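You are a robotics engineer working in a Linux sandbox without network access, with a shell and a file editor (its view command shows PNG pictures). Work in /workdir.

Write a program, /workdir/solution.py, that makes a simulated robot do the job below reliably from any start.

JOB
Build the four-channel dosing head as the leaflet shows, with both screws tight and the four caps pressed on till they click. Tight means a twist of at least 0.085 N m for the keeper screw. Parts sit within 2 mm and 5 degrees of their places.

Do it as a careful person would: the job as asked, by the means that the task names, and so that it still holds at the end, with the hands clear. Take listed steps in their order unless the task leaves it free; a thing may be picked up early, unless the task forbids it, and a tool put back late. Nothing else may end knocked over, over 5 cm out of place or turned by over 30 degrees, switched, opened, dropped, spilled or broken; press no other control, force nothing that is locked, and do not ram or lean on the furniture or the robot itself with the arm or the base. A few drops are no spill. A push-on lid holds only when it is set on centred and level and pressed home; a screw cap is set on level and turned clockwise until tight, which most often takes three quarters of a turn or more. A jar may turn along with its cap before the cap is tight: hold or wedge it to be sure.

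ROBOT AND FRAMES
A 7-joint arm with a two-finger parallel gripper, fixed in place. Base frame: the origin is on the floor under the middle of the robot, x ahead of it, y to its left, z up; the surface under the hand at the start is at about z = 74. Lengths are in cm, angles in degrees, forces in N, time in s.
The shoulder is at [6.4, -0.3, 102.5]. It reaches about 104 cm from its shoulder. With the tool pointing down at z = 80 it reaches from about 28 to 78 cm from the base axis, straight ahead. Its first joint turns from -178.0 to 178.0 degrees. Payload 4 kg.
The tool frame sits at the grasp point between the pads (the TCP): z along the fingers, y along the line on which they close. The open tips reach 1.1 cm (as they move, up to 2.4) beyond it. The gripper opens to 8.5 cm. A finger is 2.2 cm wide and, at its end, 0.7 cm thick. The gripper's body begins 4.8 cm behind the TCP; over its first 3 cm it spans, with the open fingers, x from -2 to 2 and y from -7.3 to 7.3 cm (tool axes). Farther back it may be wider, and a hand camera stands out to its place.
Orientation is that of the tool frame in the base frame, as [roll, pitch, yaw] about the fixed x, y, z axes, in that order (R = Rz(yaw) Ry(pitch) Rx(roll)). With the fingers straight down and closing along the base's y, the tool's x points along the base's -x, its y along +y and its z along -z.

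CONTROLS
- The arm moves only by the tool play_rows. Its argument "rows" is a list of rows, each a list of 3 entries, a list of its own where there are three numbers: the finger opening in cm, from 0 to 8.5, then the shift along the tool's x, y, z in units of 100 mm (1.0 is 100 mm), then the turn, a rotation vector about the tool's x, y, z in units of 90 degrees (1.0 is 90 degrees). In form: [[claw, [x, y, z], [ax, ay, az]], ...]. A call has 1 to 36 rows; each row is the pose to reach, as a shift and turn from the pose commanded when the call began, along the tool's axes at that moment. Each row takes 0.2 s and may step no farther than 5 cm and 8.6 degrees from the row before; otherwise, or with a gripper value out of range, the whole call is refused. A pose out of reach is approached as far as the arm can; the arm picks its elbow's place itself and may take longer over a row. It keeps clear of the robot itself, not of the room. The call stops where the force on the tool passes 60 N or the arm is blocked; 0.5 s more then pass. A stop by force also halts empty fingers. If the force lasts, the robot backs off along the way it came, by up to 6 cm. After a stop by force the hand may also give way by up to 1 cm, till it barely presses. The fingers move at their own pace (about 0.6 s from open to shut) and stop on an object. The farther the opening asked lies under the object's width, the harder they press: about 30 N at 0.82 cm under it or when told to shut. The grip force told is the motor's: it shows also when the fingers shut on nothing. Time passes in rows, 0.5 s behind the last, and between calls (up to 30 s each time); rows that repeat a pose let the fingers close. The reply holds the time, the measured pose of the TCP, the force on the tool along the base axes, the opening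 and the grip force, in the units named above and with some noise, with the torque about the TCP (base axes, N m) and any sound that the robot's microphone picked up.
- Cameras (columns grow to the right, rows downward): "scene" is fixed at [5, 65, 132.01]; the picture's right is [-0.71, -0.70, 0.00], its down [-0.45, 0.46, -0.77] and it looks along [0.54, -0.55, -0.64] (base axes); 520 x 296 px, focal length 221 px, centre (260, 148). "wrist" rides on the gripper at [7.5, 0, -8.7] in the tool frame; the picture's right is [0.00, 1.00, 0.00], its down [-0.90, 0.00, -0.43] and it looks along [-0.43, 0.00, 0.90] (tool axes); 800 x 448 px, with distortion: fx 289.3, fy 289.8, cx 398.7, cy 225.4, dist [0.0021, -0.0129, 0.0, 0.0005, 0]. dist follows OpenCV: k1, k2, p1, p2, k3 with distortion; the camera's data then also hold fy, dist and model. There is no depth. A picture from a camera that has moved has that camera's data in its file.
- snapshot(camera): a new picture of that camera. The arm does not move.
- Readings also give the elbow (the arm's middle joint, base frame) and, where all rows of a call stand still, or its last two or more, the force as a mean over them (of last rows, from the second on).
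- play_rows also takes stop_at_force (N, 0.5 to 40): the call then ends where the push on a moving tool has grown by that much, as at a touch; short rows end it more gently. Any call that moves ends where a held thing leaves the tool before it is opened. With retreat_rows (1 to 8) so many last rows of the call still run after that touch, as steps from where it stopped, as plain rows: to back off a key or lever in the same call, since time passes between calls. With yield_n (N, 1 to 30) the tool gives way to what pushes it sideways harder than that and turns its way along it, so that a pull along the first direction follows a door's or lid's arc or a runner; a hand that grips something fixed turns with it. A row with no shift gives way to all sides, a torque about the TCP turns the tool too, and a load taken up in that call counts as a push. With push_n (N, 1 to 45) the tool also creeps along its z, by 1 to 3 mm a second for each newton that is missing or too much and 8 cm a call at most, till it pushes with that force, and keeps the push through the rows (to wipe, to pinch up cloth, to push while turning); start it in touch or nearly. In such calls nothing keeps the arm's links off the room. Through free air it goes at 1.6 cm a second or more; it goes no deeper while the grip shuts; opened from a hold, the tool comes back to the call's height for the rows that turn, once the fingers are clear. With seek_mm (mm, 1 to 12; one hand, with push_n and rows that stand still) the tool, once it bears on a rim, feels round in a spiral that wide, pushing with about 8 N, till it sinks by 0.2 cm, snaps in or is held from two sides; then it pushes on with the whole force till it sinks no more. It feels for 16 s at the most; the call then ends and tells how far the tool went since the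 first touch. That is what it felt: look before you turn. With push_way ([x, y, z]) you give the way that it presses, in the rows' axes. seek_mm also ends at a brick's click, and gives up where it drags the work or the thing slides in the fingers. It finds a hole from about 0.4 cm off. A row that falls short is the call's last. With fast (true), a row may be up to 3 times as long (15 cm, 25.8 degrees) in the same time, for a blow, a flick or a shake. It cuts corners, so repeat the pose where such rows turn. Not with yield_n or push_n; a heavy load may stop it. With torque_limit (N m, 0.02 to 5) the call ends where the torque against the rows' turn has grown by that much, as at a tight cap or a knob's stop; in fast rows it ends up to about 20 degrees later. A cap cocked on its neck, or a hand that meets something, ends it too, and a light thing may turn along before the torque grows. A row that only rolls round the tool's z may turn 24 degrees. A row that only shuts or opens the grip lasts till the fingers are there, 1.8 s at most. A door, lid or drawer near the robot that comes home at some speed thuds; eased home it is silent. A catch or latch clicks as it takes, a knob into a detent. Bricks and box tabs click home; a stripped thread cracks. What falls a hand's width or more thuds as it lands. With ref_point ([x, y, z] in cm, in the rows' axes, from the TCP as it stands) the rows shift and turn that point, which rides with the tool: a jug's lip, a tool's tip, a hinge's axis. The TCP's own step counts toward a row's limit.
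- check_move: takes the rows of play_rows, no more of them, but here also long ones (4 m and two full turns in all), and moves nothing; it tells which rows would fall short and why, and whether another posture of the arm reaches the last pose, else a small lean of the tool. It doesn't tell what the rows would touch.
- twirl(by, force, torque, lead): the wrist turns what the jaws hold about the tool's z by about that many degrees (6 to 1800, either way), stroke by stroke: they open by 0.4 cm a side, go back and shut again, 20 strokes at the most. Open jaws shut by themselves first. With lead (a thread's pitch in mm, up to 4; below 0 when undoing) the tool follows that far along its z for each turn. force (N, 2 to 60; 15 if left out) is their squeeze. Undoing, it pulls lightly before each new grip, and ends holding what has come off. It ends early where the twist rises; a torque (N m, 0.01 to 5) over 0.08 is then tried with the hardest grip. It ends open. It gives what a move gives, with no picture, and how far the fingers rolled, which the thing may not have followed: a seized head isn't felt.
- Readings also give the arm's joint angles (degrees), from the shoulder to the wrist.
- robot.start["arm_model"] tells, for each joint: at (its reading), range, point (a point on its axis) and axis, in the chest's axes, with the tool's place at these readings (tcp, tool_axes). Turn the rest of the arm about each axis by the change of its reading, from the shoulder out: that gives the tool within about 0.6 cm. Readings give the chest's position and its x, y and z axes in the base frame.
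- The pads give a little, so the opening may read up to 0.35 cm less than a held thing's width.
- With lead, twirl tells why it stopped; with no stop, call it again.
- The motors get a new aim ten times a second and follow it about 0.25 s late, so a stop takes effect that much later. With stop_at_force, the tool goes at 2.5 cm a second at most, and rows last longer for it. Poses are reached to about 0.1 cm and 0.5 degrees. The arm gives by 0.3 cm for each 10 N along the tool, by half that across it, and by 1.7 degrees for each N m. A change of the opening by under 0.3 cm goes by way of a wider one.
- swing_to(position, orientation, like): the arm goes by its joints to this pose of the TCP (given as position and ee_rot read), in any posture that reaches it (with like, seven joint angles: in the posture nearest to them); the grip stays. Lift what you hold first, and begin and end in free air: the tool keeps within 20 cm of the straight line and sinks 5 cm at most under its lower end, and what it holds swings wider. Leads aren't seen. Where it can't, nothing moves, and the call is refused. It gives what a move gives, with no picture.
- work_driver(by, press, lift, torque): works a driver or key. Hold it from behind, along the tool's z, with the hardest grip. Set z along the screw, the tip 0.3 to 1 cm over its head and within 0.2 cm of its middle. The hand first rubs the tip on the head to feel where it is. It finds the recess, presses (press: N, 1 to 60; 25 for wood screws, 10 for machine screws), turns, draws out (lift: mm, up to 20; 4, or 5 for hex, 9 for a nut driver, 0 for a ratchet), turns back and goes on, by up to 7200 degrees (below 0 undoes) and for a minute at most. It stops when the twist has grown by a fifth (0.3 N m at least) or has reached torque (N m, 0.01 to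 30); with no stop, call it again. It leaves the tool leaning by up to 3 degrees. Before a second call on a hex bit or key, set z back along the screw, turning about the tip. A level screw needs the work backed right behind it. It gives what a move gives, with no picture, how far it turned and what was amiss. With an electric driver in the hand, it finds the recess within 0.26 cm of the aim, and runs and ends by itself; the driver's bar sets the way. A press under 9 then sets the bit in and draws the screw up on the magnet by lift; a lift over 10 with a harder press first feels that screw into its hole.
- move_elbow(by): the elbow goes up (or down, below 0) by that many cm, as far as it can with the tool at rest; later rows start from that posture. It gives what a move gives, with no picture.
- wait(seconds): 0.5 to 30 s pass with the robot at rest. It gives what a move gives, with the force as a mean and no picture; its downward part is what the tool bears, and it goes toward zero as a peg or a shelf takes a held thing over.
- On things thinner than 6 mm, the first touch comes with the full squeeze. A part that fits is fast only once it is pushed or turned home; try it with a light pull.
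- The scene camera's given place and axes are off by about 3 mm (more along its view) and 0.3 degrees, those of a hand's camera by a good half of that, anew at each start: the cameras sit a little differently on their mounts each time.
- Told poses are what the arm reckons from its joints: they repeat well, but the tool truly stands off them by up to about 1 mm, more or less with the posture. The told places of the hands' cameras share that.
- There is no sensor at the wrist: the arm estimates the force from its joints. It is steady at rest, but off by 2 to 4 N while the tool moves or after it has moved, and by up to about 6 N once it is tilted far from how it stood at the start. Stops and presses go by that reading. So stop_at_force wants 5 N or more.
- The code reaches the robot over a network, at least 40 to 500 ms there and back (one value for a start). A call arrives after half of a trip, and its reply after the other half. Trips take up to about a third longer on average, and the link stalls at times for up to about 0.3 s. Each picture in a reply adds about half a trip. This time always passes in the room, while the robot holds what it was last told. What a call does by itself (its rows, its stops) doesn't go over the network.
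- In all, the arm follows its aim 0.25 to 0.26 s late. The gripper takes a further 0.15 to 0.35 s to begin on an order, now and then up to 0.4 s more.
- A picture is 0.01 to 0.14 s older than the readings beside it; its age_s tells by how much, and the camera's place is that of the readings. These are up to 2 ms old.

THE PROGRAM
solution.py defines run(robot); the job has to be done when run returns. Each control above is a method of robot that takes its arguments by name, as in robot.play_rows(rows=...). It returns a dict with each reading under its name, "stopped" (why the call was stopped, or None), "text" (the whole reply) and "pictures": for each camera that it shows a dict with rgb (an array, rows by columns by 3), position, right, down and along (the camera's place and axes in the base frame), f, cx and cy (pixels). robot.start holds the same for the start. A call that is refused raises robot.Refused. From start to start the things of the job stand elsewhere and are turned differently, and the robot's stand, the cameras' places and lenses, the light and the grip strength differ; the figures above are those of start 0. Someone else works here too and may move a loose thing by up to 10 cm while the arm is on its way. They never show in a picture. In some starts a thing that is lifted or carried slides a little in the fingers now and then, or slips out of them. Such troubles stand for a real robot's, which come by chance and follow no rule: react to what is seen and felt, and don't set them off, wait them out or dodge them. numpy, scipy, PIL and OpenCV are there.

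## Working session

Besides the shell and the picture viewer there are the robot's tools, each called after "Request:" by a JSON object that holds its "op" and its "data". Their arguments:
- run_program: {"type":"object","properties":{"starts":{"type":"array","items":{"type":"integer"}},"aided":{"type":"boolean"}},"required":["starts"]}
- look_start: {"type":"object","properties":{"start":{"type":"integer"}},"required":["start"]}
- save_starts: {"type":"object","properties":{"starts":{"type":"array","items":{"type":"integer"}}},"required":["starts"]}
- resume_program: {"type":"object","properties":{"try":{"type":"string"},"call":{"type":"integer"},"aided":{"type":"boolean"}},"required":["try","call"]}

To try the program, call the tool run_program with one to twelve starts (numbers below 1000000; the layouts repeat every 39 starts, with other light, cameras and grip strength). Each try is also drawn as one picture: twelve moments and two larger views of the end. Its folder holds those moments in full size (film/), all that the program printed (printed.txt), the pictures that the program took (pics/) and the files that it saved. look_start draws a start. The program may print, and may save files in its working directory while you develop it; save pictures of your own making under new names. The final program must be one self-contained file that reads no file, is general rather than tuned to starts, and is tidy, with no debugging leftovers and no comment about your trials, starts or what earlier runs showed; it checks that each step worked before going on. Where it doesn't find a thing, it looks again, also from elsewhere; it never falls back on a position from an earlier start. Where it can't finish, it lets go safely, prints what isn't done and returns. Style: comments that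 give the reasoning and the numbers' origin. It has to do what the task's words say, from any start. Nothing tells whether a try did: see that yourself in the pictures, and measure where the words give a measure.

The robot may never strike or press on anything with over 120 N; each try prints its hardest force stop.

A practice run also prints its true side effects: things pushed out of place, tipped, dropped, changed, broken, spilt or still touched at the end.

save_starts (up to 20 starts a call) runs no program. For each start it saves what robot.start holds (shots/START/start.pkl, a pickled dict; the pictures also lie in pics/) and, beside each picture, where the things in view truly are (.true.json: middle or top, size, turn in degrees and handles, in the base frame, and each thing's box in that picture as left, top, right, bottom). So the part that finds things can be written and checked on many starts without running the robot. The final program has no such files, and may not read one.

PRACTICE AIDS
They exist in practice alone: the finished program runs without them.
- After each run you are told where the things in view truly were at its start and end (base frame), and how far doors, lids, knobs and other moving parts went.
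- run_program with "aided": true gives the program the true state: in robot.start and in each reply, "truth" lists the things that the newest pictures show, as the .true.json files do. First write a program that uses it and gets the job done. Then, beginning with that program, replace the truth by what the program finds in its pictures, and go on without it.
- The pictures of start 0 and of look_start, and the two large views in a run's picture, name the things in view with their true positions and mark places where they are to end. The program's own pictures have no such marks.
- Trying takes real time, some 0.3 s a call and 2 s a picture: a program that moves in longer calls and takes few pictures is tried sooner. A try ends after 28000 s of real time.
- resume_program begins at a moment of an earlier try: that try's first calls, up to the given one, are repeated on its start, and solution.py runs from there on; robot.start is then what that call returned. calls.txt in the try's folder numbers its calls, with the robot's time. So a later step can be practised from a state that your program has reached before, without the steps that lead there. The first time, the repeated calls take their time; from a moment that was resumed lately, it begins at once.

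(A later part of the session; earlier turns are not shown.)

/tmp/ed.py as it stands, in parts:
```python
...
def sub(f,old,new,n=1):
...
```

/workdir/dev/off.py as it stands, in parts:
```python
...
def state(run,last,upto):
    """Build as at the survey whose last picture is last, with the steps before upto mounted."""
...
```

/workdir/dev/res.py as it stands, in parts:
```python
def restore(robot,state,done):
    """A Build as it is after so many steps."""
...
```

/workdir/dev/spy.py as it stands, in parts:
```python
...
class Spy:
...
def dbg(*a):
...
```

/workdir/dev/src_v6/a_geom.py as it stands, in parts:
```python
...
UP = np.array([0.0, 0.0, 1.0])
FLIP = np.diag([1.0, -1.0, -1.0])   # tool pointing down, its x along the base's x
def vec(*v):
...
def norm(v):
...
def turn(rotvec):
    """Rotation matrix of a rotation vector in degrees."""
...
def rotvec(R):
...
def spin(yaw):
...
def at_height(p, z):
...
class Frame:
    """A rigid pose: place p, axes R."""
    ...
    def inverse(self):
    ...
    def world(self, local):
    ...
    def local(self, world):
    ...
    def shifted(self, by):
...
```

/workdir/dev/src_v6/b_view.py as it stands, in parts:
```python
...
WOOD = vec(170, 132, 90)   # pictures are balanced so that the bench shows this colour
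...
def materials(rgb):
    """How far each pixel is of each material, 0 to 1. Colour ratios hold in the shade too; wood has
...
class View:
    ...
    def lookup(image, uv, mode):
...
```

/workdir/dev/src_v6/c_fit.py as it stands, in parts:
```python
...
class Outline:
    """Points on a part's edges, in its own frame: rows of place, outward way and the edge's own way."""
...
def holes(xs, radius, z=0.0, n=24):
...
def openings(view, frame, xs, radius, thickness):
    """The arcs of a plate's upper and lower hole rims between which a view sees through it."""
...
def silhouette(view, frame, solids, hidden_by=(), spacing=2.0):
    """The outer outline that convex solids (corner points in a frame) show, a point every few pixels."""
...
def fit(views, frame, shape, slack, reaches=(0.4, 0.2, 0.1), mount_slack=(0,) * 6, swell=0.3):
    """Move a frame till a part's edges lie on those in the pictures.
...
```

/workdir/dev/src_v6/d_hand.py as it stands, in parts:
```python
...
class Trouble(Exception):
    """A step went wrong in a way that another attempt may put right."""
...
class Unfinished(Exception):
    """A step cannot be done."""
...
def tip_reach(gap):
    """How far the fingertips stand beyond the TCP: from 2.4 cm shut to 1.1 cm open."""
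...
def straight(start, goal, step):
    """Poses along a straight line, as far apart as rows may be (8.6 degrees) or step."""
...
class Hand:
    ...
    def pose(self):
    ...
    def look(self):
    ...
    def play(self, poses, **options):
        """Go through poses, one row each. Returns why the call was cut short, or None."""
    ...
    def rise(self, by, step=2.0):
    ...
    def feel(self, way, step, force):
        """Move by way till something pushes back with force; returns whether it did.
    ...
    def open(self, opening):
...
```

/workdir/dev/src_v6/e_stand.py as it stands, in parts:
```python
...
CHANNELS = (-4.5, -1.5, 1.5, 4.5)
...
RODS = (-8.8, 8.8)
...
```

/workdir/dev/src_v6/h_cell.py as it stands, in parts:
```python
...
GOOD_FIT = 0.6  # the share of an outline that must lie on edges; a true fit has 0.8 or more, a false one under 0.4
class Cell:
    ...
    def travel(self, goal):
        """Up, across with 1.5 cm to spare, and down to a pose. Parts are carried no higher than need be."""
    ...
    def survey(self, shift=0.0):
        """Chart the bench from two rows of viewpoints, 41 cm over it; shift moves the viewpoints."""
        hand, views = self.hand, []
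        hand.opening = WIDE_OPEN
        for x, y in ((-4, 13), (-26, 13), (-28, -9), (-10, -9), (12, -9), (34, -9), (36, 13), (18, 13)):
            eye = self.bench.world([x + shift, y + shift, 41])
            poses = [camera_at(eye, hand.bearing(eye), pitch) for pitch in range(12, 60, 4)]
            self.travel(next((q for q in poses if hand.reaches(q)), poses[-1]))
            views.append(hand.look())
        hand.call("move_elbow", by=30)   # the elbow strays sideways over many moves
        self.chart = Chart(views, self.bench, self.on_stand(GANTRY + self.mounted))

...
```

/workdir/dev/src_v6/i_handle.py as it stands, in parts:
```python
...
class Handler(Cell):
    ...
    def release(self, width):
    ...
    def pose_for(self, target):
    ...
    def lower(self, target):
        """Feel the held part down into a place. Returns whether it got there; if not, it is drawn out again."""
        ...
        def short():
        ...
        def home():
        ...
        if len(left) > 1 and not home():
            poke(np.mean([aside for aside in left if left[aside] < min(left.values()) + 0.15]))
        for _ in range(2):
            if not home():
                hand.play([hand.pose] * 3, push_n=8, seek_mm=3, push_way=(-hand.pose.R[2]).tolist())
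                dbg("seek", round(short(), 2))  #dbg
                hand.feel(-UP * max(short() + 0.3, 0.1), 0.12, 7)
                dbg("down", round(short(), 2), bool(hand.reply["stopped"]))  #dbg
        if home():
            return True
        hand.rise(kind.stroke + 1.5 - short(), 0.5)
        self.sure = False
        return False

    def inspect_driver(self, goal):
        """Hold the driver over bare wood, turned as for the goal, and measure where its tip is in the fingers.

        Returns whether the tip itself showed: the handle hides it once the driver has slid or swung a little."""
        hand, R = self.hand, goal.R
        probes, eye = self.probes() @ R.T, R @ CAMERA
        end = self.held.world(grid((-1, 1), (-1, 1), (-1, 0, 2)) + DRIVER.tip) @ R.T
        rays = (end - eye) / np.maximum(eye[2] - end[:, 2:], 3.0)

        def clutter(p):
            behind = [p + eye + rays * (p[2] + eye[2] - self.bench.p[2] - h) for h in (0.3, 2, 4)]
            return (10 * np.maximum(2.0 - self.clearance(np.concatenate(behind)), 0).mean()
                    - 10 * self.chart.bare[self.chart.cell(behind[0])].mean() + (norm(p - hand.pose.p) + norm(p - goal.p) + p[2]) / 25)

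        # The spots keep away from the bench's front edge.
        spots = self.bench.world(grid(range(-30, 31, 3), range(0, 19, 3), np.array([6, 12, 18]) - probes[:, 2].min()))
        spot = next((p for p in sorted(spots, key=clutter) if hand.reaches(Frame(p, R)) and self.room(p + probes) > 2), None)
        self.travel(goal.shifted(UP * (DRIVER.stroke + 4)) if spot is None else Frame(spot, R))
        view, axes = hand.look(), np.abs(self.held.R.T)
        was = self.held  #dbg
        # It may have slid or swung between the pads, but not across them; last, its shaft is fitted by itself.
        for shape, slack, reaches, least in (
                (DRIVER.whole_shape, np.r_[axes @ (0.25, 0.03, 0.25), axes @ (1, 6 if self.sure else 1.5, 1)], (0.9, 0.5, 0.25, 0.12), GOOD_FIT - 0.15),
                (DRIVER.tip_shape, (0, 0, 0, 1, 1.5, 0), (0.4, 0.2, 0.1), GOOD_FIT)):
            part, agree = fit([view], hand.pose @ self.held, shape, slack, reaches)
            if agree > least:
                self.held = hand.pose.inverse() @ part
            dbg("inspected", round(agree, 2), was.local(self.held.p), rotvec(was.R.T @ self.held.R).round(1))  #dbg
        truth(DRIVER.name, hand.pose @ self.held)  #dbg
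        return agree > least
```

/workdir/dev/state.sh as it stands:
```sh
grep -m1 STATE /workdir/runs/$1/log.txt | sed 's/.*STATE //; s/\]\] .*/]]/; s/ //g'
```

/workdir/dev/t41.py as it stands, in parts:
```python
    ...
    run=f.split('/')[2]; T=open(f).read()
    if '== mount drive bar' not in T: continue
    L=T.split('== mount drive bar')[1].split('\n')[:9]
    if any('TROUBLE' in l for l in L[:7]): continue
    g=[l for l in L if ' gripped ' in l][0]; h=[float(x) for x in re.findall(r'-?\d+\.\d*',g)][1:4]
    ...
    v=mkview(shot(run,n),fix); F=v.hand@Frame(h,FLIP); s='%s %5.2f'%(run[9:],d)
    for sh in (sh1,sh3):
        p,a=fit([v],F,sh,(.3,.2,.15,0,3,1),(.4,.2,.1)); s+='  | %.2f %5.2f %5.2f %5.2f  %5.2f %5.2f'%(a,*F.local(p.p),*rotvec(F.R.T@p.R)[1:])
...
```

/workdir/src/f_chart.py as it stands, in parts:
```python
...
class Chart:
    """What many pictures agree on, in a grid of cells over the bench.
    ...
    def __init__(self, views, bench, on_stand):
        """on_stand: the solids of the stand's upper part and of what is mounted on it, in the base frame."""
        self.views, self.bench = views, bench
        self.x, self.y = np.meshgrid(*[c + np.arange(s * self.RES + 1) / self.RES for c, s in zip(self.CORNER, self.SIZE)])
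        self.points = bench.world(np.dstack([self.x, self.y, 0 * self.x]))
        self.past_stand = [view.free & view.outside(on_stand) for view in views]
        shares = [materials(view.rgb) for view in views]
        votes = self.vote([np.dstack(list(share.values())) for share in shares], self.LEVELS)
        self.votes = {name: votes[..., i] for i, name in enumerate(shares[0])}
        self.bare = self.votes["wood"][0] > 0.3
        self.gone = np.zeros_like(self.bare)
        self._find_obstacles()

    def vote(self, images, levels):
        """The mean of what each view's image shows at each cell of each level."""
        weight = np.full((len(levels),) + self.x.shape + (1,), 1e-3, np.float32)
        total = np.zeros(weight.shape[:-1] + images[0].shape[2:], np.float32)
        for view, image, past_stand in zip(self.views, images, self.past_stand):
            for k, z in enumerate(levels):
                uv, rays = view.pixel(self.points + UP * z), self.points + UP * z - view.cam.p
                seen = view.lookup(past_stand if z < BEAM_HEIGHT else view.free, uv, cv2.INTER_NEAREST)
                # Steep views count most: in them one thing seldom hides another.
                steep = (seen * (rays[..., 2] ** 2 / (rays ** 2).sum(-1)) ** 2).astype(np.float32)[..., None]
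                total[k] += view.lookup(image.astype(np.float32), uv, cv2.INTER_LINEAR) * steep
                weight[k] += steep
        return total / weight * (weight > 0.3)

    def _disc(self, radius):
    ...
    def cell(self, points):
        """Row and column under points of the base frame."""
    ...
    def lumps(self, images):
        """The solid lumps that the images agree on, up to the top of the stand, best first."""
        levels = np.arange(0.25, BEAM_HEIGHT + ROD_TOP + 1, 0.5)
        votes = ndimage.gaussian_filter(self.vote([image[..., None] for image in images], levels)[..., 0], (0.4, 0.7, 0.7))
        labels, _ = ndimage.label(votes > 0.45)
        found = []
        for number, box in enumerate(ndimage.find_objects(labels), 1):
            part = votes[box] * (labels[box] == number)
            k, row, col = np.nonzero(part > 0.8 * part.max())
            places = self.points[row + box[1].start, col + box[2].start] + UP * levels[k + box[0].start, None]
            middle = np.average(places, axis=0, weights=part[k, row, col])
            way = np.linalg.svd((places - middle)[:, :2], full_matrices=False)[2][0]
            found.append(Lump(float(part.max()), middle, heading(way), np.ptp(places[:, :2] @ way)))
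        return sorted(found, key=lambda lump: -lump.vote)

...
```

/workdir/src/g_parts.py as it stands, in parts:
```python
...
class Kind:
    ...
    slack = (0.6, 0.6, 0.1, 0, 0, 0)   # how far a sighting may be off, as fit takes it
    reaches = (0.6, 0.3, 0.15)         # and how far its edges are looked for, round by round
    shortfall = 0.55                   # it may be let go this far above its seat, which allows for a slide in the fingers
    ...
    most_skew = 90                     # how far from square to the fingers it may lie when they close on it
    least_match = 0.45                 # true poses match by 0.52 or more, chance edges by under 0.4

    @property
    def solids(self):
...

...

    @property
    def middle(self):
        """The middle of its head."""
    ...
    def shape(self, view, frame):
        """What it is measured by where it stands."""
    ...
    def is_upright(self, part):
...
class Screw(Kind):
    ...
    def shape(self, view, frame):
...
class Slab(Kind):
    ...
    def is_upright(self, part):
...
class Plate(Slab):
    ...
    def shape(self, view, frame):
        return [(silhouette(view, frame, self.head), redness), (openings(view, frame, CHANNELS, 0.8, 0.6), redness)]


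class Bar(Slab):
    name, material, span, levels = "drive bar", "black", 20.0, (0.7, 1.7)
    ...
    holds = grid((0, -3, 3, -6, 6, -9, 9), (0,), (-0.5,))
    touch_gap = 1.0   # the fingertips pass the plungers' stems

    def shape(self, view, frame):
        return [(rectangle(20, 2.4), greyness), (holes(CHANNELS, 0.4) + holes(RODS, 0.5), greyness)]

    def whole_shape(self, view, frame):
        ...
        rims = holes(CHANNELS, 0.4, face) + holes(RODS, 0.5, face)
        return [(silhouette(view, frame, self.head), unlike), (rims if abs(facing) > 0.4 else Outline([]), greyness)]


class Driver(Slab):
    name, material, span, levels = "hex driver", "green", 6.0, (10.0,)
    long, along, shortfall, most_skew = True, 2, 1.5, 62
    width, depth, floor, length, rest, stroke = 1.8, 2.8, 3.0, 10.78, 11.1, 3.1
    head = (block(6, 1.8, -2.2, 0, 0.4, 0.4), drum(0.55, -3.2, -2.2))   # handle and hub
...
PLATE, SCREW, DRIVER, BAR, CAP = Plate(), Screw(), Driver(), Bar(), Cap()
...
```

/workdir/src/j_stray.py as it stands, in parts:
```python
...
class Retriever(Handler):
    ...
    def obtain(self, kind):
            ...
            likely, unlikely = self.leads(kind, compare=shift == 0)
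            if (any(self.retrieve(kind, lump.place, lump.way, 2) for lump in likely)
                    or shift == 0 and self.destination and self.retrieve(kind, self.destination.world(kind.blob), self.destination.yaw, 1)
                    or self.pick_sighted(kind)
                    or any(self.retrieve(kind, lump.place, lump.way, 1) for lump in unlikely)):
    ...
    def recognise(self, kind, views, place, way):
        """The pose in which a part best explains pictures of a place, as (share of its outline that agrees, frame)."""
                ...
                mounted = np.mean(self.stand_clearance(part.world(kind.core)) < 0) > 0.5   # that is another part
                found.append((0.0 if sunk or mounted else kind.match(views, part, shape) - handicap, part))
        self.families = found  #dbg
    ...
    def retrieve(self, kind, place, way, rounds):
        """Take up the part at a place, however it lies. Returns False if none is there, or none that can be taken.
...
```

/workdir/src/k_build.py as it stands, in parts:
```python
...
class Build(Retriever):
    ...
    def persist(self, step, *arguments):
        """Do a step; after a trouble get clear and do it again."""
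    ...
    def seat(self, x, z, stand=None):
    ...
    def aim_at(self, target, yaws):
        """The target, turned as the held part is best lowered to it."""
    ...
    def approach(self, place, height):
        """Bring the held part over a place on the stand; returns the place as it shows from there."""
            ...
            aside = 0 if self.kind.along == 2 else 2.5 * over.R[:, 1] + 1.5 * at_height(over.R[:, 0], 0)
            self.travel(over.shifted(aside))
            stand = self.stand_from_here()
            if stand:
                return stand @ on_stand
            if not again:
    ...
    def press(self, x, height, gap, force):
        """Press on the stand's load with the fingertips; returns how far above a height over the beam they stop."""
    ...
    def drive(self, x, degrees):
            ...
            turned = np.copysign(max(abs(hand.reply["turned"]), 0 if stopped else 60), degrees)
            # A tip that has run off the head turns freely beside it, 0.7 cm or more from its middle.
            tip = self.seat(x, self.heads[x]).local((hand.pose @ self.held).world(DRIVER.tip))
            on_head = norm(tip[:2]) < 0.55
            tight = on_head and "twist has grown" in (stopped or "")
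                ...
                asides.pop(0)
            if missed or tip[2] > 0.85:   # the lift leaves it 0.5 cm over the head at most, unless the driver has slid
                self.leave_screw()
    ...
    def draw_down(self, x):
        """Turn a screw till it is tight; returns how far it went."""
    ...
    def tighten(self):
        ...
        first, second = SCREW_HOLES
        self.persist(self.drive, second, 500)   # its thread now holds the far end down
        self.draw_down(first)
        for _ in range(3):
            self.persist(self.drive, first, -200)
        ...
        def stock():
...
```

```bash
cd /workdir/dev; timeout 500 python t41.py; cat spy.py | head -80
```

```text
100 -0.02  | 0.69  0.06 -0.02  0.17   1.45 -0.39  | 0.73  0.02 -0.03  0.15   0.99 -0.30
102  0.01  | 0.66 -0.05 -0.02  0.17   0.31 -0.08  | 0.68 -0.02 -0.02  0.16   0.69 -0.07
103  0.05  | 0.67 -0.10 -0.07  0.12   1.09 -0.06  | 0.69 -0.09 -0.07  0.14   1.42 -0.07
104  3.50  | 0.56 -0.07  0.28  0.09  -2.02 -0.08  | 0.57  0.06  0.32  0.05   0.98  0.00
106  3.34  | 0.65  0.12 -0.06  0.00   5.77  0.11  | 0.60 -0.16 -0.05  0.07   4.82  0.22
107 -0.00  | 0.64 -0.03 -0.02  0.00  -0.41 -0.11  | 0.66  0.02  0.01  0.14   1.07 -0.28
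108  3.30  | 0.63 -0.08  0.09  0.07   0.18 -0.03  | 0.65 -0.04  0.10  0.13   1.10 -0.05
109 -0.01  | 0.71 -0.10  0.03  0.00  -0.63  0.11  | 0.64 -0.05  0.05  0.09   0.51  0.01
101  0.00  | 0.61  0.08  0.11  0.22   4.84 -0.51  | 0.54  0.06  0.12  0.24   5.31 -0.48
112  0.01  | 0.54  0.00 -0.01  0.18   2.33 -0.06  | 0.54 -0.07 -0.02  0.16   0.98 -0.05
113  2.21  | 0.71 -0.00 -0.08  0.06  -0.41  0.00  | 0.68  0.03 -0.07  0.13   0.52 -0.06
114  0.02  | 0.68 -0.06  0.05 -0.00  -0.00  0.04  | 0.65 -0.03  0.04  0.04   0.87  0.10
116  0.04  | 0.73 -0.00 -0.07  0.02  -0.15  0.24  | 0.69  0.01 -0.06  0.08   0.52  0.20
117 -0.01  | 0.72 -0.05  0.08 -0.01  -0.70  0.05  | 0.65  0.01  0.09  0.08   0.73 -0.11
118  0.01  | 0.66 -0.03 -0.01  0.08   0.17  0.20  | 0.68 -0.03 -0.01  0.14   0.60  0.25
120  0.02  | 0.58  0.04  0.05  0.24   2.23  0.12  | 0.61  0.01  0.08  0.18   1.65 -0.05
121  3.50  | 0.51  0.03  0.06  0.21   2.09  0.47  | 0.52 -0.01  0.09  0.09   1.06  0.33
122  0.03  | 0.69 -0.07 -0.01  0.04  -0.59  0.25  | 0.65 -0.02  0.01  0.14   0.66  0.10
126  3.34  | 0.75 -0.12  0.12  0.03  -0.64  0.27  | 0.73 -0.07  0.14  0.11   0.77  0.09
127  3.29  | 0.66 -0.13 -0.07  0.18   1.39 -0.21  | 0.66 -0.18 -0.08  0.15   0.55 -0.12
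128  0.04  | 0.65 -0.05  0.06  0.01  -0.68  0.09  | 0.65 -0.01  0.07  0.11   0.47 -0.04
129  0.02  | 0.49 -0.03  0.02  0.16   1.48  0.06  | 0.52 -0.07  0.01  0.14   1.02  0.11
130  3.29  | 0.74  0.13  0.16  0.13   1.45 -0.26  | 0.73  0.08  0.15  0.14   1.16 -0.22
import json, pickle
np.set_printoptions(precision=2,suppress=True,linewidth=200)
ARM_X=6.0
SPY=None
class Spy:
    def __init__(s,robot):
        global SPY; SPY=s
        robot.start.setdefault('arm_model',{'point':[[ARM_X,0,0]]}); s.r=robot; s.start=robot.start; s.Refused=robot.Refused; s.last=robot.start; s.T=[]; s.hist=[]; s.n=0; s.calls=0
        s.f=open('log.txt','w'); s.j=open('shots.jsonl','w')
    def __getattr__(s,n):
        def f(**kw):
            r=getattr(s.r,n)(**kw); s.calls+=1
            if n=='snapshot':
                s.T=r.get('truth',[]); s.n+=1; s.hist.append(s.T)
                s.j.write(json.dumps(dict(n=s.n,call=s.calls,truth=s.T,hand={k:s.last[k] for k in ('time','position','ee_rot','finger_gap')}),default=lambda a:np.asarray(a).tolist())+'\n'); s.j.flush()
            else:
                s.last=r
                x=[l for l in r['text'].split('\n') if not l.startswith(('time','position','ee_rot','ft_force','torque:','finger_gap','grip_force','joint','elbow','chest','truth','mean force','turned','stops so far')) and 'as much as was asked' not in l and 'stops so far' not in l and 'approached as far' not in l*(n=='move_elbow')]
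                if x: dbg('   >',n,' / '.join(x)[:300])
            return r
        return f
def dbg(*a):
    print('%4d c%-3d p%-3d'%(SPY.last['time'],SPY.calls,SPY.n),*a,file=SPY.f,flush=True)
NAMES={'blue':'wide','yellow':'narrow'}
def truth(name,frame,look=False):
    if look and 'truth' in SPY.start: SPY.snapshot(camera='wrist')
    w=[NAMES.get(x,x) for x in name.split()]
    ts=[t for t in SPY.T if all(x in t['name'] for x in w) and 'holder' not in t['name']]
    if not ts: return
    if frame is None: return dbg('     TRUE',[(t['name'][7:],t['foot_top_z'][1],t['tilt']) for t in ts])
    mid={'barrel':-3.85,'plunger':-2.2,'screw':-1.05,'cap':-.75,'plate':-.3,'bar':-.5,'driver':-5.39}[w[-1]]
    c=frame.world([0,0,mid]); t=min(ts,key=lambda t:norm(t['centre']-c))
    R=Rotation.from_euler('xyz',SPY.last['ee_rot'],degrees=True).as_matrix(); e=spin(-heading(R[:,0]))@(np.array(t['centre'])-c)
    dbg('     TRUE-est',e,'top',t['foot_top_z'][1],'tilt',t['tilt'],'vs %.1f'%np.degrees(np.arccos(min(1,frame.R[2,2]))),'BIG'*int(norm(e)>.3))
def alltruth(name):
    w=[NAMES.get(x,x) for x in name.split()]
    dbg('     ALL',{(tuple(t['centre']),tuple(t['foot_top_z']),t['yaw'],t['tilt']) for T in SPY.hist[-8:] for t in T if all(x in t['name'] for x in w) and 'holder' not in t['name']})
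```

```bash
cd /workdir/dev; sed -e 's/drive bar/keeper plate/g; s/for sh in (sh1,sh3)/for sh in (PLATE.shape,)/' t41.py > t43.py; timeout 500 python t43.py 2>&1 | tail -30; grep -A45 '== mount drive bar' ../runs/032_start121/log.txt | cut -c1-200
```

```text
100 -0.00  | 0.90  0.04 -0.08  0.13   7.49  0.10
Traceback (most recent call last):
  File "/workdir/dev/t43.py", line 12, in <module>
    g=[l for l in L if ' gripped ' in l][0]; h=[float(x) for x in re.findall(r'-?\d+\.\d*',g)][1:4]
      ~~~~~~~~~~~~~~~~~~~~~~~~~~~~~~~~~~^^^
IndexError: list index out of range
1944 c513 p119 == mount drive bar 0
1944 c513 p119 grip (180, 0, 0.0) 0.34901045291211585
1954 c516 p120 above 0.78 [41.61 25.81 76.12] [  2.   -0.6 127.4] 
1962 c521 p121 gripped 2.39 [0.02 0.   1.47] [-1.4, 0.8, -1.0]
1964 c522 p121 yaw 180 0.11
1967 c524 p122 stand 0.85 [-0.01 -0.11  0.  ] -0.13
1974 c526 p122 down 3.5 True 0
1977 c527 p122    > play_rows the tool went since the first touch: [-0.18, -0.06, -1.09] / stopped in row 3: it sank and bears again, or is held from two sides; the commanded pose is now the measured 
1977 c527 p122 seek 2.42
1979 c528 p122 down 2.4 True
1986 c529 p122    > play_rows the tool went since the first touch: [-0.09, -0.07, 0.0] / stopped in row 3: it sank and bears again, or is held from two sides; the commanded pose is now the measured on
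1986 c529 p122 seek 2.4
1988 c530 p122 down 2.36 True
1990 c531 p122 TROUBLE a move fell short: None [44.46 37.71 92.21] [50.4, 36.3, 10.8, 78.8, -7.3, 64.8, -84.3]
1991 c532 p122    > play_rows stopped in row 4: the held thing left the tool; the commanded pose is now the measured one
1993 c533 p122 TROUBLE the part slipped out of the fingers [44.91 37.79 94.79] [50.4, 34.9, 11.1, 76.5, -6.9, 67.7, -84.5]
2026 c551 p130 leads [([44.3, 41.4, 83.6], 1.0), ([38.4, 41.2, 82.8], 0.58), ([41.2, 38.2, 82.8], 0.55), ([43.2, 36.1, 82.8], 0.54)] 2
2026 c551 p130      ALL set()
2049 c557 p133 examined 0.46 3 [46.41 38.09 76.82] [ 0.7   0.71 -0.03] [0.   0.46 0.2  0.   0.  ]
2049 c557 p133 fish [ 4.25 -0.33  2.35] [-1.45  0.38  0.  ] (0.0, array([45.,  0.,  0.])) [  7.  42.   0. 111. -71.  48.  53.]
2049 c557 p133 grip (0, 0, 0.0) 0.07628536595910763
2086 c559 p134 above 1.0 [63.21 13.55 85.11] [ 0.   0.  54.6] 
2097 c564 p135 gripped 1.8 [ 0.03 -0.   -0.47] [-0.7, 2.8, -0.6]
2102 c567 p136 inspected 1.0 [-0.05 -0.02 -0.12] [0.4 0.2 0.1]
2102 c567 p136 inspected 1.0 [-0.05 -0.02 -0.12] [0.4 0.2 0.1]
2118 c571 p136 fish in [-0.04 -0.01  0.02] [-1.8, 0.8, -1.3]
2120 c572 p136 fished [ 0.5  -0.98 -0.02] [-1.1, -0.7, -2.9]
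2124 c573 p136 TROUBLE the drive bar first had to be shifted out of a tight place [47.9  21.15 90.07] [-9.3, 34.7, -11.5, 110.0, -53.9, 50.6, 40.6]
2126 c574 p136 yaw 0 0.02
2131 c576 p137 inspected 1.0 [-0.01 -0.05 -0.04] [-0.2  0.   0. ]
2131 c576 p137 inspected 1.0 [-0.01 -0.05 -0.04] [-0.2 -0.   0. ]
2134 c578 p138 holster 1.0 [-0.02 -0.01 -7.79]
2146 c581 p138 down -0.14 False 0
2181 c600 p146 leads [([44.3, 41.4, 83.6], 1.0), ([41.2, 38.2, 82.8], 0.61), ([39.1, 40.3, 82.8], 0.58), ([38.3, 41.1, 82.8], 0.52)] 2
2181 c600 p146      ALL set()
2205 c606 p149 examined 0.44 3 [47.76 36.14 76.83] [0.71 0.71 0.  ] [ 0.    0.44  0.13  0.   -0.01]
2249 c612 p151 examined 0.2 3 [45.88 37.43 76.84] [ 0.76  0.65 -0.  ] [0.   0.2  0.07 0.   0.  ]
2288 c618 p154 examined 0.25 3 [44.54 37.69 87.85] [0. 0. 1.] [0.25 0.07 0.14 0.24 0.16]
2288 c618 p154 grip (180, 0, 0.0) 0.44213736764400285
2325 c621 p155 above 0.17 [40.33 28.81 75.27] [  0.1   0.1 127.1] 
2345 c628 p158 examined 0.28 3 [41.4  40.68 76.83] [-0.7  -0.71  0.  ] [0.   0.28 0.25 0.   0.13]
2385 c634 p161 examined 0.37 3 [42.84 36.72 76.84] [-0.72 -0.69  0.  ] [0.   0.37 0.2  0.   0.  ]
2436 c642 p164 examined 0.75 3 [40.36 28.47 75.22] [ 0.8   0.6  -0.02] [0.   0.75 0.18 0.   0.  ]
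2436 c642 p164 snatch 0.0 (-52.809344504105134, array([0., 0., 0.])) 1.05 [ 0.   0.  -0.5] [-0. -0.  3.] [ 40.  41.   0. 107.   0.  32. -92.]
2476 c646 p164 snatched 1.21 [-1.2, 1.9, 0.0]
2479 c648 p164 free place [  4.   -16.     1.51] [37. 56.  0. 81. -1. 75. 90.]
```

```bash
cd /workdir; grep -E ' drive |GAVE|TROUBLE' runs/032_start119/log.txt | cut -c1-150 | head -40; echo; for f in runs/02[78]_*/log.txt runs/032_*/log.txt; do grep -A14 '== mount keeper' $f | grep -m1 ' down ' | awk '{printf "%s ", $5}'; done
```

```text
 570 c200 p48  drive 6.9 None 443.0 0.0 [-0.15 -0.56  0.4 ] [-0.88  0.49  0.  ] [  22.   33.   48.   88.  -24.   71. -174.]
 664 c209 p50  drive 6.9 None 221.0 0.0 [-0.23 -0.59  0.41] [-0.83  0.57  0.  ] [  26.   36.   56.   88.  -29.   73. -174.]
 745 c218 p52  drive 6.9 the bit has found no recess 0.0 0.0 [-0.61 -0.28 -0.28] [0.57 1.02 0.  ] [-46.  51. -77.  85.  49.  84.  60.]
 816 c227 p54  drive 6.9 None 343.0 0.0 [-0.19 -0.52  0.34] [-1.17  0.92  0.  ] [  16.   31.   38.   87.  -18.   69. -174.]
 818 c228 p54  TROUBLE the driver does not take hold of the screw [53.48 -6.82 97.8 ] [21.2, 31.7, 46.9, 85.3, -22.1, 73.6, -170.8]
 889 c237 p56  drive 6.9 None 343.0 0.0 [-0.1  -0.64  0.23] [-0.28  1.36  0.  ] [  14.   31.   35.   87.  -18.   70. -174.]
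 963 c248 p58  drive 6.9 None 498.0 0.0 [ 1.06 -1.1  -1.04] [0.05 0.64 0.  ] [-40.  37. -51.  88.  30.  70. -59.]
1017 c257 p60  drive 6.9 TIGHT 103.0 103.0 [-0.02 -0.11 -0.67] [-0.01  1.4   0.  ] [-40.  42. -58.  85.  35.  74. -21.]
1101 c266 p62  drive -6.9 None 652.0 652.0 [ 0.   -0.13  0.85] [-0.49 -1.06  0.  ] [  36.   30.   43.   88.  -21.   69. -174.]
1156 c268 p62  drive -6.9 None 312.0 964.0 [0.03 0.09 1.32] [-0.54 -0.82  0.  ] [  40.   33.   53.   87.  -27.   72. -174.]
1232 c278 p64  drive -6.9 None 412.0 1376.0 [ 0.04 -0.1   1.1 ] [-1.65 -2.02  0.  ] [  41.   32.   50.   89.  -24.   69. -174.]
1309 c288 p66  drive -6.9 None 353.0 1376.0 [ 0.38 -1.09  1.23] [-1.15 -1.17  0.  ] [  39.   30.   47.   90.  -22.   68. -174.]
1379 c298 p68  drive -6.9 None 443.0 1819.0 [-0.08 -0.47  1.63] [-0.33 -1.09  0.  ] [  33.   29.   38.   88.  -18.   68. -174.]
1456 c308 p70  drive -6.9 None 353.0 1819.0 [ 0.29 -0.52  1.13] [-0.55 -2.05  0.  ] [  38.   30.   47.   91.  -23.   67. -174.]
1525 c318 p72  drive -6.9 None 443.0 2262.0 [-0.18 -0.27  1.6 ] [ 0.4  -2.22  0.  ] [  32.   28.   37.   90.  -18.   66. -174.]
1600 c328 p74  drive -6.9 None 443.0 2705.0 [-0.11 -0.45  1.59] [ 0.5  -2.32  0.  ] [  32.   27.   37.   90.  -18.   66. -174.]
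1674 c338 p76  drive -6.9 None 354.0 3059.0 [-0.11 -0.47  1.58] [ 0.01 -2.22  0.  ] [  39.   30.   48.   90.  -24.   68. -174.]
1746 c348 p78  drive -6.9 None 444.0 3503.0 [-0.14 -0.49  1.55] [ 0.11 -1.91  0.  ] [  33.   28.   38.   90.  -18.   67. -174.]
1815 c358 p80  drive -6.9 None 95.0 3598.0 [-0.02 -0.25  1.23] [-1.9   0.03  0.  ] [-29.  49. -76.  85.  49.  85.  22.]
1816 c359 p80  GAVE UP a screw turns without tightening

-0.0 down 1.38 0.19 0.26 0.37 0.21 1.37 down 0.01 0.24 0.08 0.01 0.22 -0.02 1.61 -0.01 1.44 -0.03 0.11 0.26 1.62 -0.01 1.65 -0.04 0.05 0.16 
```

```bash
cd /workdir/dev; sed -i "s/    if any('TROUBLE' in l for l in L\[:7\]): continue/    if any('TROUBLE' in l for l in L[:7]) or not all(any(w in l for l in L) for w in (' gripped ',' stand ',' down ')): continue/" t43.py; timeout 500 python t43.py 2>&1 | tail -30
```

```text
100 -0.00  | 0.90  0.04 -0.08  0.13   7.49  0.10
102  1.38  | 0.92 -0.18 -0.04  0.19  -0.06  0.11
103  0.19  | 0.94  0.01 -0.11 -0.06   0.90  0.01
106  0.26  | 0.94  0.00 -0.04 -0.06   1.43  0.07
107  0.37  | 0.82 -0.06 -0.06 -0.15   1.30 -0.33
108  0.21  | 0.93  0.05  0.08 -0.05   1.30  0.12
109  1.37  | 0.94  0.24  0.03  0.13   0.01 -0.07
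112  0.01  | 0.92 -0.03 -0.08  0.12   0.37  0.10
113  0.24  | 0.73  0.16 -0.10 -0.01   0.45 -0.06
115  0.01  | 0.94  0.07 -0.13  0.10   0.23  0.35
116  0.22  | 0.87  0.07 -0.10 -0.11   1.57 -0.23
117 -0.02  | 0.95  0.07  0.09  0.10   0.09  0.17
118  1.61  | 0.93 -0.19  0.01 -0.03   0.84  0.01
119 -0.01  | 0.91  0.01 -0.14  0.14   0.56  0.00
121 -0.03  | 0.93  0.06  0.14  0.07   0.18 -0.00
122  0.11  | 0.94 -0.06 -0.00  0.03   1.19 -0.11
123  0.26  | 0.89 -0.00  0.09 -0.21   0.86 -0.04
124  1.62  | 0.87  0.12  0.10 -0.07   0.80  0.11
127 -0.04  | 0.83 -0.02 -0.07  0.17   0.50 -0.03
129  0.05  | 0.95 -0.05 -0.02 -0.01  -0.23  0.01
130  0.16  | 0.92  0.09  0.13 -0.06   1.10 -0.06
```

```bash
cd /workdir; cp -r src dev/src_v7; cat > /tmp/e1.py <<'EOF'
exec(open('/tmp/ed.py').read())
# memory
sub('f_chart.py','''        shares = [materials(view.rgb) for view in views]
        votes = self.vote([np.dstack(list(share.values())) for share in shares], self.LEVELS)
        self.votes = {name: votes[..., i] for i, name in enumerate(shares[0])}
''','''        names = list(materials(WOOD))
        votes = self.vote((np.dstack(list(materials(view.rgb).values())) for view in views), len(names), self.LEVELS)
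        self.votes = {name: votes[..., i] for i, name in enumerate(names)}
''')
sub('f_chart.py','''    def vote(self, images, levels):
        """The mean of what each view's image shows at each cell of each level."""''','''    def vote(self, images, layers, levels):
        """The mean of what each view's image shows, in each of its layers, at each cell of each level."""''')
sub('f_chart.py','weight.shape[:-1] + images[0].shape[2:], np.float32)','weight.shape[:-1] + (layers,), np.float32)')
sub('f_chart.py','view.lookup(image.astype(np.float32), uv,','view.lookup(np.asarray(image, np.float32), uv,')
sub('f_chart.py','''        return total / weight * (weight > 0.3)
''','''        total *= (weight > 0.3) / weight
        return total
''')
sub('f_chart.py','for image in images], levels)[..., 0]','for image in images], 1, levels)[..., 0]')
sub('h_cell.py','''        self.chart = Chart(views,''','''        self.chart = None   # a chart takes 100 MB, so the old one goes first
        self.chart = Chart(views,''')
# slabs in the hand
sub('g_parts.py','''        return [(silhouette(view, frame, self.head), redness), (openings(view, frame, CHANNELS, 0.8, 0.6), redness)]
''','''        return [(silhouette(view, frame, self.head), redness), (openings(view, frame, CHANNELS, 0.8, 0.6), redness)]

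    held_shape = shape
''')
sub('g_parts.py','''    touch_gap = 1.0   # the fingertips pass the plungers' stems
''','''    touch_gap = 1.0   # the fingertips pass the plungers' stems
    least_match = 0.5   # the stand's dark base matches by up to 0.46
    lodges = (0.0, 2.7)   # it may stick on the rods
''')
sub('g_parts.py','''(rims if abs(facing) > 0.4 else Outline([]), greyness)]
''','''(rims if abs(facing) > 0.4 else Outline([]), greyness)]

    def held_shape(self, view, frame):
        """What it is measured by in the fingers, from where the camera sees through its holes."""
        through = openings(view, frame, RODS, 0.5, self.length) + openings(view, frame, CHANNELS, 0.37, self.length)
        return [(silhouette(view, frame, self.head), unlike), (through, unlike)]
''')
sub('g_parts.py','''    least_match = 0.45                 # true poses match by 0.52 or more, chance edges by under 0.4
''','''    least_match = 0.45                 # true poses match by 0.52 or more, chance edges by under 0.4
    lodges = (0.0,)                    # how high over its seat it may be found after slipping on its way in
''')
sub('j_stray.py','''            if (any(self.retrieve(kind, lump.place, lump.way, 2) for lump in likely)
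                    or shift == 0 and self.destination and self.retrieve(kind, self.destination.world(kind.blob), self.destination.yaw, 1)
''','''            lodges = [self.destination.world(kind.blob + UP * z) for z in kind.lodges if shift == 0 and self.destination]
            if (any(self.retrieve(kind, lump.place, lump.way, 2) for lump in likely)
                    or any(self.retrieve(kind, place, self.destination.yaw, 1) for place in lodges)
''')
sub('j_stray.py','''                found.append((0.0 if sunk or mounted else''','''                # A rest looks like the bar on its edge, but it lay there before.
                rest = (kind is BAR and not kind.is_upright(part)
                        and self.stock.votes["black"][1][self.stock.cell(part.world(kind.core))].mean() > 0.7)
                found.append((0.0 if sunk or mounted or rest else''')
sub('i_handle.py','''        if home():
            return True
        hand.rise(kind.stroke + 1.5 - short(), 0.5)
        self.sure = False
        return False
''','''        if home():
            return True
        if kind is BAR:
            self.level_bar(kind.stroke - short())
        self.sure = False
        if hand.feel(UP * (kind.stroke + 1.5 - short()), 0.3, 18):   # it would be pulled out of the fingers at about 30 N
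            self.release(kind.width)
            raise Trouble("the %s has stuck on its way in" % kind.name)
        return False

    def seen_in_hand(self, view, held):
        """A slab's frame in the tool's as a picture shows it, and how well that agrees."""
        part, agree = fit([view], self.hand.pose @ held, self.kind.held_shape, (0.3, 0.2, 0.15, 0, 3, 1))
        return self.hand.pose.inverse() @ part, agree

    def measure_slab(self):
        """The pads leave a slab up to 0.3 cm off, and its holes forgive 0.1 cm. Its height and slope show too poorly to use."""
        seen, agree = self.seen_in_hand(self.hand.look(), self.held)
        off = self.held.inverse() @ seen
        dbg("in hand", round(agree, 2), off.p, rotvec(off.R))  #dbg
        if agree > GOOD_FIT - 0.15:
            self.held = self.held @ Frame(at_height(off.p, 0), spin(off.yaw))

    def level_bar(self, sunk):
        """A bar that has gone onto one rod only swings in the fingers and binds: turn it level about its high end."""
        def tilted(frame, point, tilt):
            return frame @ Frame(point) @ Frame([0, 0, 0], turn([0, tilt, 0])) @ Frame(-point)

        hand, view, most = self.hand, self.hand.look(), np.degrees(np.arcsin(sunk / RODS[1]))
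        pinch = self.held.local([0, 0, tip_reach(BAR.width) - BAR.depth / 2])
        tilt = max((0.0, -most, most), key=lambda tilt: self.seen_in_hand(view, tilted(self.held, pinch, tilt))[1])
        dbg("level", tilt, [(round(self.seen_in_hand(view, tilted(self.held, pinch, t))[1], 2), rotvec(self.held.R.T @ self.seen_in_hand(view, tilted(self.held, pinch, t))[0].R)) for t in (0.0, -most, most)])  #dbg
        self.held = tilted(self.held, pinch, tilt)
        level = self.pose_for(tilted(hand.pose @ self.held, vec(-np.sign(tilt) * RODS[1], 0, 0), -tilt))
        hand.play(straight(hand.pose, level, 0.1) + [level], stop_at_force=18)
''')
sub('k_build.py','''            self.travel(over.shifted(aside))
''','''            self.travel(over.shifted(aside))
            if self.kind.along == 0 and not again:
                self.measure_slab()
''')
# screws
sub('k_build.py','''            # A tip that has run off the head turns freely beside it, 0.7 cm or more from its middle.
''','''            # A tip that has run off the head turns freely beside it, 1 cm or more from its middle; in the
            # recess it seems up to 0.65 cm off, once the driver has swung in the fingers.
''')
sub('k_build.py','on_head = norm(tip[:2]) < 0.55','on_head = norm(tip[:2]) < 0.8')
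sub('k_build.py','''            if missed or tip[2] > 0.85:   # the lift''','''            if missed or norm(tip[:2]) > 0.55 or tip[2] > 0.85:   # the lift''')
EOF
python /tmp/e1.py; grep -n -A28 'def draw_down' src/k_build.py | head -12; grep -h ' drive ' runs/032_start12[026]/log.txt | cut -c1-110 | head -50
```

```text
244:    def draw_down(self, x):
245-        """Turn a screw till it is tight; returns how far it went."""
246-        done = self.persist(self.drive, x, 3600)   # it has five or six turns to go
247-        if done > 3500:
248-            raise Unfinished("a screw turns without tightening")
249-        return done
250-
251-    def return_driver(self):
252-        """Leave the driver in its holder as it stood; its handle looks the same turned by half a turn."""
253-        self.leave_screw()
254-        if not (self.hand.holding and self.held.R[2, 2] < -0.99):
255-            self.hold_driver(Frame(self.driver_home.p, tool_down(self.hand.bearing(self.driver_home.p))))
 740 c236 p61  drive 6.9 None 499.0 499.0 [-0.01 -0.17 -0.29] [0.98 0.69 0.  ] [-51.  33. -45.  90.  24.  68. 
 826 c245 p63  drive -6.9 None 584.0 584.0 [-0.06 -0.16  0.25] [-0.7  -1.21  0.  ] [  41.   32.   68.  101.  -
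 881 c247 p63  drive -6.9 None 331.0 915.0 [-0.   -0.13  0.29] [-0.95 -1.2   0.  ] [  40.   30.   65.  101.  -
 919 c249 p63  drive -6.9 the bit has found no recess 0.0 915.0 [ 0.07 -0.12 -0.31] [-1.18  0.76  0.  ] [-48. 
 991 c258 p65  drive -6.9 TIGHT 570.0 1485.0 [ 0.22 -0.09 -0.51] [-0.01 -0.41  0.  ] [ -24.   24.  -28.   98. 
1006 c260 p65  drive -6.9 None -198.0 -198.0 [-0.15 -0.14 -0.13] [0.04 0.22 0.  ] [-47.  43. -74.  97.  42.  7
1094 c268 p67  drive 6.9 None 281.0 281.0 [-0.23 -0.12  0.08] [ 0.56 -0.17  0.  ] [  18.   36.   65.   93.  -3
1145 c270 p67  drive 6.9 None 161.0 442.0 [-0.21 -0.39  0.04] [1.39 0.32 0.  ] [   8.   30.   47.   92.  -24. 
1193 c272 p67  drive 6.9 TIGHT 251.0 693.0 [ 0.28 -0.18 -0.37] [-0.97  0.32  0.  ] [ -46.   30.  -39.   91.   
1232 c281 p69  drive -6.9 TIGHT 20.0 20.0 [-0.   -0.02 -0.5 ] [-0.51 -0.48  0.  ] [ -9.  21.  -6.  98.   3.  6
1340 c308 p76  drive 6.9 TIGHT 101.0 101.0 [ 0.08 -0.16 -0.51] [0.52 0.13 0.  ] [-62.  47. -76.  92.  46.  78.
1378 c316 p78  drive -6.9 TIGHT 5.0 5.0 [-0.   -0.03 -0.54] [1.85 1.02 0.  ] [-12.  23.  -9.  97.   2.  61. -5
1864 c489 p124 == mount drive bar 0
 623 c194 p48  drive 6.9 None 494.0 494.0 [ 0.12 -0.09  0.14] [ 0.84 -0.57  0.  ] [  38.   35.    3.   74.   -
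 715 c203 p50  drive -6.9 None 472.0 472.0 [ 0.16 -0.39  1.19] [0.06 0.22 0.  ] [  61.   36.   18.   72.  -11.
 801 c213 p52  drive -6.9 the bit has found no recess 0.0 472.0 [-0.16 -0.54  1.07] [-0.36  0.23  0.  ] [ 21. 
 878 c221 p54  drive -6.9 None 361.0 833.0 [ 0.27 -0.19  1.  ] [-0.84  0.39  0.  ] [  58.   35.   12.   70.   
1017 c249 p61  drive -6.9 None 371.0 1204.0 [ 0.08 -0.1   0.25] [0.04 0.36 0.  ] [  60.   36.   15.   73.  -10
1030 c251 p61  drive -6.9 TIGHT 88.0 1292.0 [ 0.03  0.12 -0.32] [0.67 0.07 0.  ] [ 29.  43. -43.  73.  28.  74
1065 c253 p61  drive -6.9 None -198.0 -198.0 [ 0.07 -0.19  0.31] [ 0.54 -0.02  0.  ] [ 68.  37.  31.  75. -19.
1135 c263 p63  drive 6.9 the bit has found no recess 0.0 0.0 [ 0.1  -0.13 -0.16] [-0.74  1.42  0.  ] [  7.  68
1221 c272 p65  drive 6.9 the bit has found no recess 312.0 312.0 [ 0.26 -0.36  0.8 ] [-0.82  1.71  0.  ] [  7.
1364 c302 p72  drive 6.9 TIGHT 317.0 629.0 [ 0.08  0.07 -0.78] [ 0.36 -0.18  0.  ] [  30.   37.  -13.   74.   
1410 c311 p74  drive -6.9 TIGHT 83.0 83.0 [ 0.08  0.19 -0.56] [-0.08 -0.12  0.  ] [  60.   36.   16.   73.  -1
1449 c319 p76  drive 6.9 TIGHT 5.0 5.0 [-0.06 -0.04 -0.47] [-0.08  0.5   0.  ] [ 38.  37.   2.  72.  -1.  72. 
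1785 c430 p98  == mount drive bar 0
 730 c231 p61  drive 6.9 None 332.0 332.0 [ 0.05 -0.14  0.12] [ 0.54 -0.82  0.  ] [  32.   43.  -12.   60.    
 780 c233 p61  drive 6.9 None 167.0 499.0 [-0.09 -0.13 -0.35] [-0.03  0.45  0.  ] [ 24.  48. -33.  58.  24.  8
 851 c242 p63  drive -6.9 None 141.0 141.0 [ 0.21 -0.07  0.05] [ 1.   -0.09  0.  ] [  44.   43.  -14.   60.   
 910 c244 p63  drive -6.9 the bit has found no recess 0.0 141.0 [ 0.19 -0.01  0.37] [-0.03 -0.9   0.  ] [ 28. 
 987 c253 p65  drive -6.9 None 381.0 522.0 [ 0.14 -0.24  0.14] [-1.07 -0.15  0.  ] [  47.   44.   -9.   57.   
1040 c255 p65  drive -6.9 None 391.0 913.0 [ 0.16 -0.26  0.31] [-1.13  0.15  0.  ] [  54.   44.    7.   57.   
1101 c257 p65  drive -6.9 TIGHT 454.0 1367.0 [-0.07 -0.   -0.54] [1.56 0.38 0.  ] [ 31.  50. -47.  60.  34.  8
1122 c259 p65  drive -6.9 None -199.0 -199.0 [-0.07 -0.11 -0.18] [1.13 0.67 0.  ] [54. 43.  8. 60. -7. 77. 83.
1201 c267 p67  drive 6.9 the bit has found no recess 0.0 0.0 [ 0.16 -0.74 -0.13] [-0.96  2.95  0.  ] [ 14.  63
1724 c394 p107 drive 6.9 None 604.0 604.0 [ 0.09 -0.3  -0.04] [-0.7  0.2  0. ] [  40.   44.    5.   58.   -3. 
1770 c396 p107 drive 6.9 TIGHT 143.0 747.0 [-0.04 -0.06 -0.72] [ 0.65 -0.15  0.  ] [ 17.  52. -52.  59.  39.  
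1811 c405 p109 drive -6.9 TIGHT 20.0 20.0 [ 0.13  0.1  -0.5 ] [-0.9  -0.44  0.  ] [  58.   44.   15.   60.  -1
2154 c504 p133 drive 6.9 TIGHT 4.0 4.0 [ 0.06 -0.04 -0.53] [ 0.04 -1.17  0.  ] [ 32.  44. -14.  61.  10.  76. 
2489 c619 p155 == mount drive bar 0
```

```bash
cd /workdir; cat > /tmp/e2.py <<'EOF'
exec(open('/tmp/ed.py').read())
sub('k_build.py','''    def return_driver(self):
''','''    def start_screws(self, first, second):
        """Draw the first screw down, with the second one's thread holding the plate's far end."""
        for _ in range(3):
            if self.persist(self.drive, second, 500) < 400:
                self.persist(self.drive, second, -900)   # tight, it tips the plate and lifts the first out of its thread
            if self.persist(self.drive, first, 3000) < 2900:
                return
            self.heads[first] = SCREW.seat
        raise Unfinished("the first screw does not take its thread")

    def return_driver(self):
''')
sub('k_build.py','''        self.persist(self.drive, second, 500)   # its thread now holds the far end down
        self.draw_down(first)
''','''        self.start_screws(first, second)
''')
EOF
python /tmp/e2.py; cat > dev/resb.py <<'EOF'

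def run(robot):
    robot=Spy(robot)
    b,steps=restore(robot,STATE,'drive bar')
    h=b.hand; h.holding=True; h.opening=0.0; b.kind=BAR; b.sure=True
    b.held=Frame([0.02,0,1.47],FLIP)
    target=b.seat(0,BAR.seat)
    sunk=BAR.stroke-(h.pose.p[2]-b.pose_for(target).p[2])
    dbg('sunk',sunk)
    b.level_bar(sunk)
    dbg('levelled',h.pose.p,h.reply['ft_force'],h.reply['stopped'])
    h.look()
    st=h.feel(UP*2.0,0.3,18); dbg('out',st,h.reply['ft_force'])
    b.sure=False
    b.destination=target; b.may_stay=True; b.tried=[]; b.pushed=[]
    place=b.aim_at(target,(0,180))
    dbg(b.lower(b.approach(place,BAR.stroke+2)))
    h.open(h.gap+0.9)
    dbg(b.press(0,BAR.seat,BAR.touch_gap,6))
EOF
python dev/mk.py res.py resb.py "STATE=$(sh dev/state.sh 032_start121)"; cat dev/mk.py | head -30; head -5 dev/crop.py; cat > dev/t44.py <<'EOF'
from off import *
b=state('032_start121',119,'drive bar'); b.stock=b.chart
vs=[b.view(n) for n in (162,163,164)]
place=vec(40.36,28.47,74.7)
m,p=b.recognise(BAR,vs,place,-53); print(m,p.p,np.array([f[0] for f in b.families]))
for f in b.families: print(b.stock.votes["black"][1][b.stock.cell(f[1].world(BAR.core))].mean(), BAR.is_upright(f[1]))
import resource; print(resource.getrusage(0).ru_maxrss/1e3)
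EOF
grep -n ' == \| c5[01]' runs/032_start121/log.txt | tail -5 | cut -c1-100; ls dev/lib.py; head -3 dev/lib.py
```

```text
2442 lines
import glob,sys,re
src=''.join(open(f).read() for f in sorted(glob.glob('/workdir/src/*.py')))
if 'final' in sys.argv:
    src=''.join(l for l in src.splitlines(True) if not l.rstrip().endswith('#dbg'))
else:
    src+='\n'+open('/workdir/dev/spy.py').read()+'\n'+'\n'.join(a for a in sys.argv[1:] if '=' in a)+'\n'
    for a in sys.argv[1:]:
        if a.endswith('.py'): src+=open('/workdir/dev/'+a).read()
compile(src,'s','exec'); open('/workdir/solution.py','w').write(src); print(len(src.splitlines()),'lines')
from lib import *
def shot(run,n):
    d=glob.glob('/workdir/runs/%s'%run)[0]
    s=[json.loads(l) for l in open(d+'/shots.jsonl')][n-1]
    f=sorted(glob.glob(d+'/pics/*_wrist.png'),key=lambda f:int(os.path.basename(f).split('_')[0]))[n-(not glob.glob(d+'/pics/000_wrist.png'))][:-4]; pic=json.load(open(f+'.json')); pic['rgb']=cv2.imread(f+'.png')[:,:,::-1]
194:1929 c508 p119 down -0.1 False 0
195:1942 c512 p119 pressed -0.07 [0.0, 0.0, -1.1] False 
196:1944 c513 p119 == mount drive bar 0
197:1944 c513 p119 grip (180, 0, 0.0) 0.34901045291211585
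198:1954 c516 p120 above 0.78 [41.61 25.81 76.12] [  2.   -0.6 127.4] 
dev/lib.py
import sys,pickle,json,glob,time,os
for f in sorted(glob.glob('/workdir/src/*.py')): exec(compile(open(f).read(),f,'exec'))
np.set_printoptions(precision=2,suppress=True,linewidth=200)
```

```bash
cd /workdir/dev; N=$(grep -m1 '== mount blue plunger' ../runs/032_start121/log.txt | sed 's/.* p\([0-9]*\) .*/\1/'); echo $N; sed -i "s/,119,'drive bar'/,$N,'drive bar'/" t44.py; python t44.py
```

```text
107
0.18284768209171104 [40.14 28.81 75.04] [0.   0.   0.18 0.   0.  ]
0.6835097 True
0.8121351 False
0.6830165 True
0.819338 False
0.6923961 True
328.34
```

Request:
{"op": "resume_program", "data": {"try": "032_start121", "call": 530}}

```text
start 121: the program crashed; ended at 1997 s after 6 calls; force stops 0; side effects: none; picture: runs/033_start121/film.png
truly, at the start (base frame, cm): wide syringe barrel middle [37.9, 57.8, 78.2], turned -66.0 degrees; wide plunger middle [69.9, 21.5, 78.6], turned -42.0 degrees; narrow syringe barrel middle [34.8, 64.7, 78.2], turned -66.0 degrees; narrow plunger middle [64.3, 26.6, 78.6], turned -42.0 degrees; narrow syringe barrel middle [36.4, 61.2, 78.2], turned -66.0 degrees; narrow plunger middle [67.1, 24.0, 78.6], turned -42.0 degrees; wide syringe barrel middle [39.4, 54.3, 78.2], turned -66.0 degrees; wide plunger middle [72.7, 18.9, 78.6], turned -42.0 degrees; keeper plate middle [20.4, 43.9, 74.3], turned -78.0 degrees; drive bar middle [41.4, 25.8, 75.7], turned -53.0 degrees; retaining cap middle [71.5, 6.1, 74.7], turned 126.0 degrees; retaining cap middle [73.4, 35.9, 74.7], turned 79.0 degrees; retaining cap middle [53.8, 5.9, 74.7], turned -173.0 degrees; retaining cap middle [61.8, 43.3, 74.7], turned -144.0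 degrees; keeper screw middle [60.0, 37.2, 75.0], turned -106.0 degrees; green hex driver middle [62.7, 13.5, 79.7], turned 55.0 degrees
truly, at the end (base frame, cm): keeper plate middle [44.7, 37.8, 83.8], turned 135.0 degrees; drive bar middle [44.4, 37.6, 89.0], turned -46.0 degrees; retaining cap middle [73.4, 35.9, 74.7], turned 79.0 degrees; retaining cap middle [61.8, 43.3, 74.7], turned -144.0 degrees; head stand middle [44.7, 37.7, 81.8], turned -44.0 degrees; plate rest middle [41.5, 25.8, 74.6], turned -53.0 degrees; barrel holder middle [37.1, 59.5, 76.5], turned -67.0 degrees; plate rest middle [27.9, 52.7, 74.6], turned -45.0 degrees; green hex driver middle [63.0, 13.6, 79.7], turned -125.0 degrees; plunger holder middle [68.5, 22.7, 75.9], turned -42.0 degrees; screw holder middle [59.8, 15.8, 75.7], turned -35.0 degrees; leaflet middle [74.3, 55.0, 87.3], turned -44.0 degrees
Traceback (most recent call last):
  File "solution.py", line 2440, in run
    dbg(b.lower(b.approach(place,BAR.stroke+2)))
                ~~~~~~~~~~^^^^^^^^^^^^^^^^^^^^
  File "solution.py", line 2085, in approach
    self.travel(over.shifted(aside))
    ~~~~~~~~~~~^^^^^^^^^^^^^^^^^^^^^
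  File "solution.py", line 1262, in travel
    hand.follow(straight(hand.pose, start, 3.0) + across + straight(end, goal, 2.5) + [goal])
    ~~~~~~~~~~~^^^^^^^^^^^^^^^^^^^^^^^^^^^^^^^^^^^^^^^^^^^^^^^^^^^^^^^^^^^^^^^^^^^^^^^^^^^^^^
  File "solution.py", line 669, in follow
    stopped = self.play(batch)
  File "solution.py", line 663, in play
    return self.call("play_rows", rows=rows, **options)
           ~~~~~~~~~^^^^^^^^^^^^^^^^^^^^^^^^^^^^^^^^^^^
  File "solution.py", line 606, in call
    raise Trouble("the part slipped out of the fingers")
<run_path>.Trouble: the part slipped out of the fingers
```

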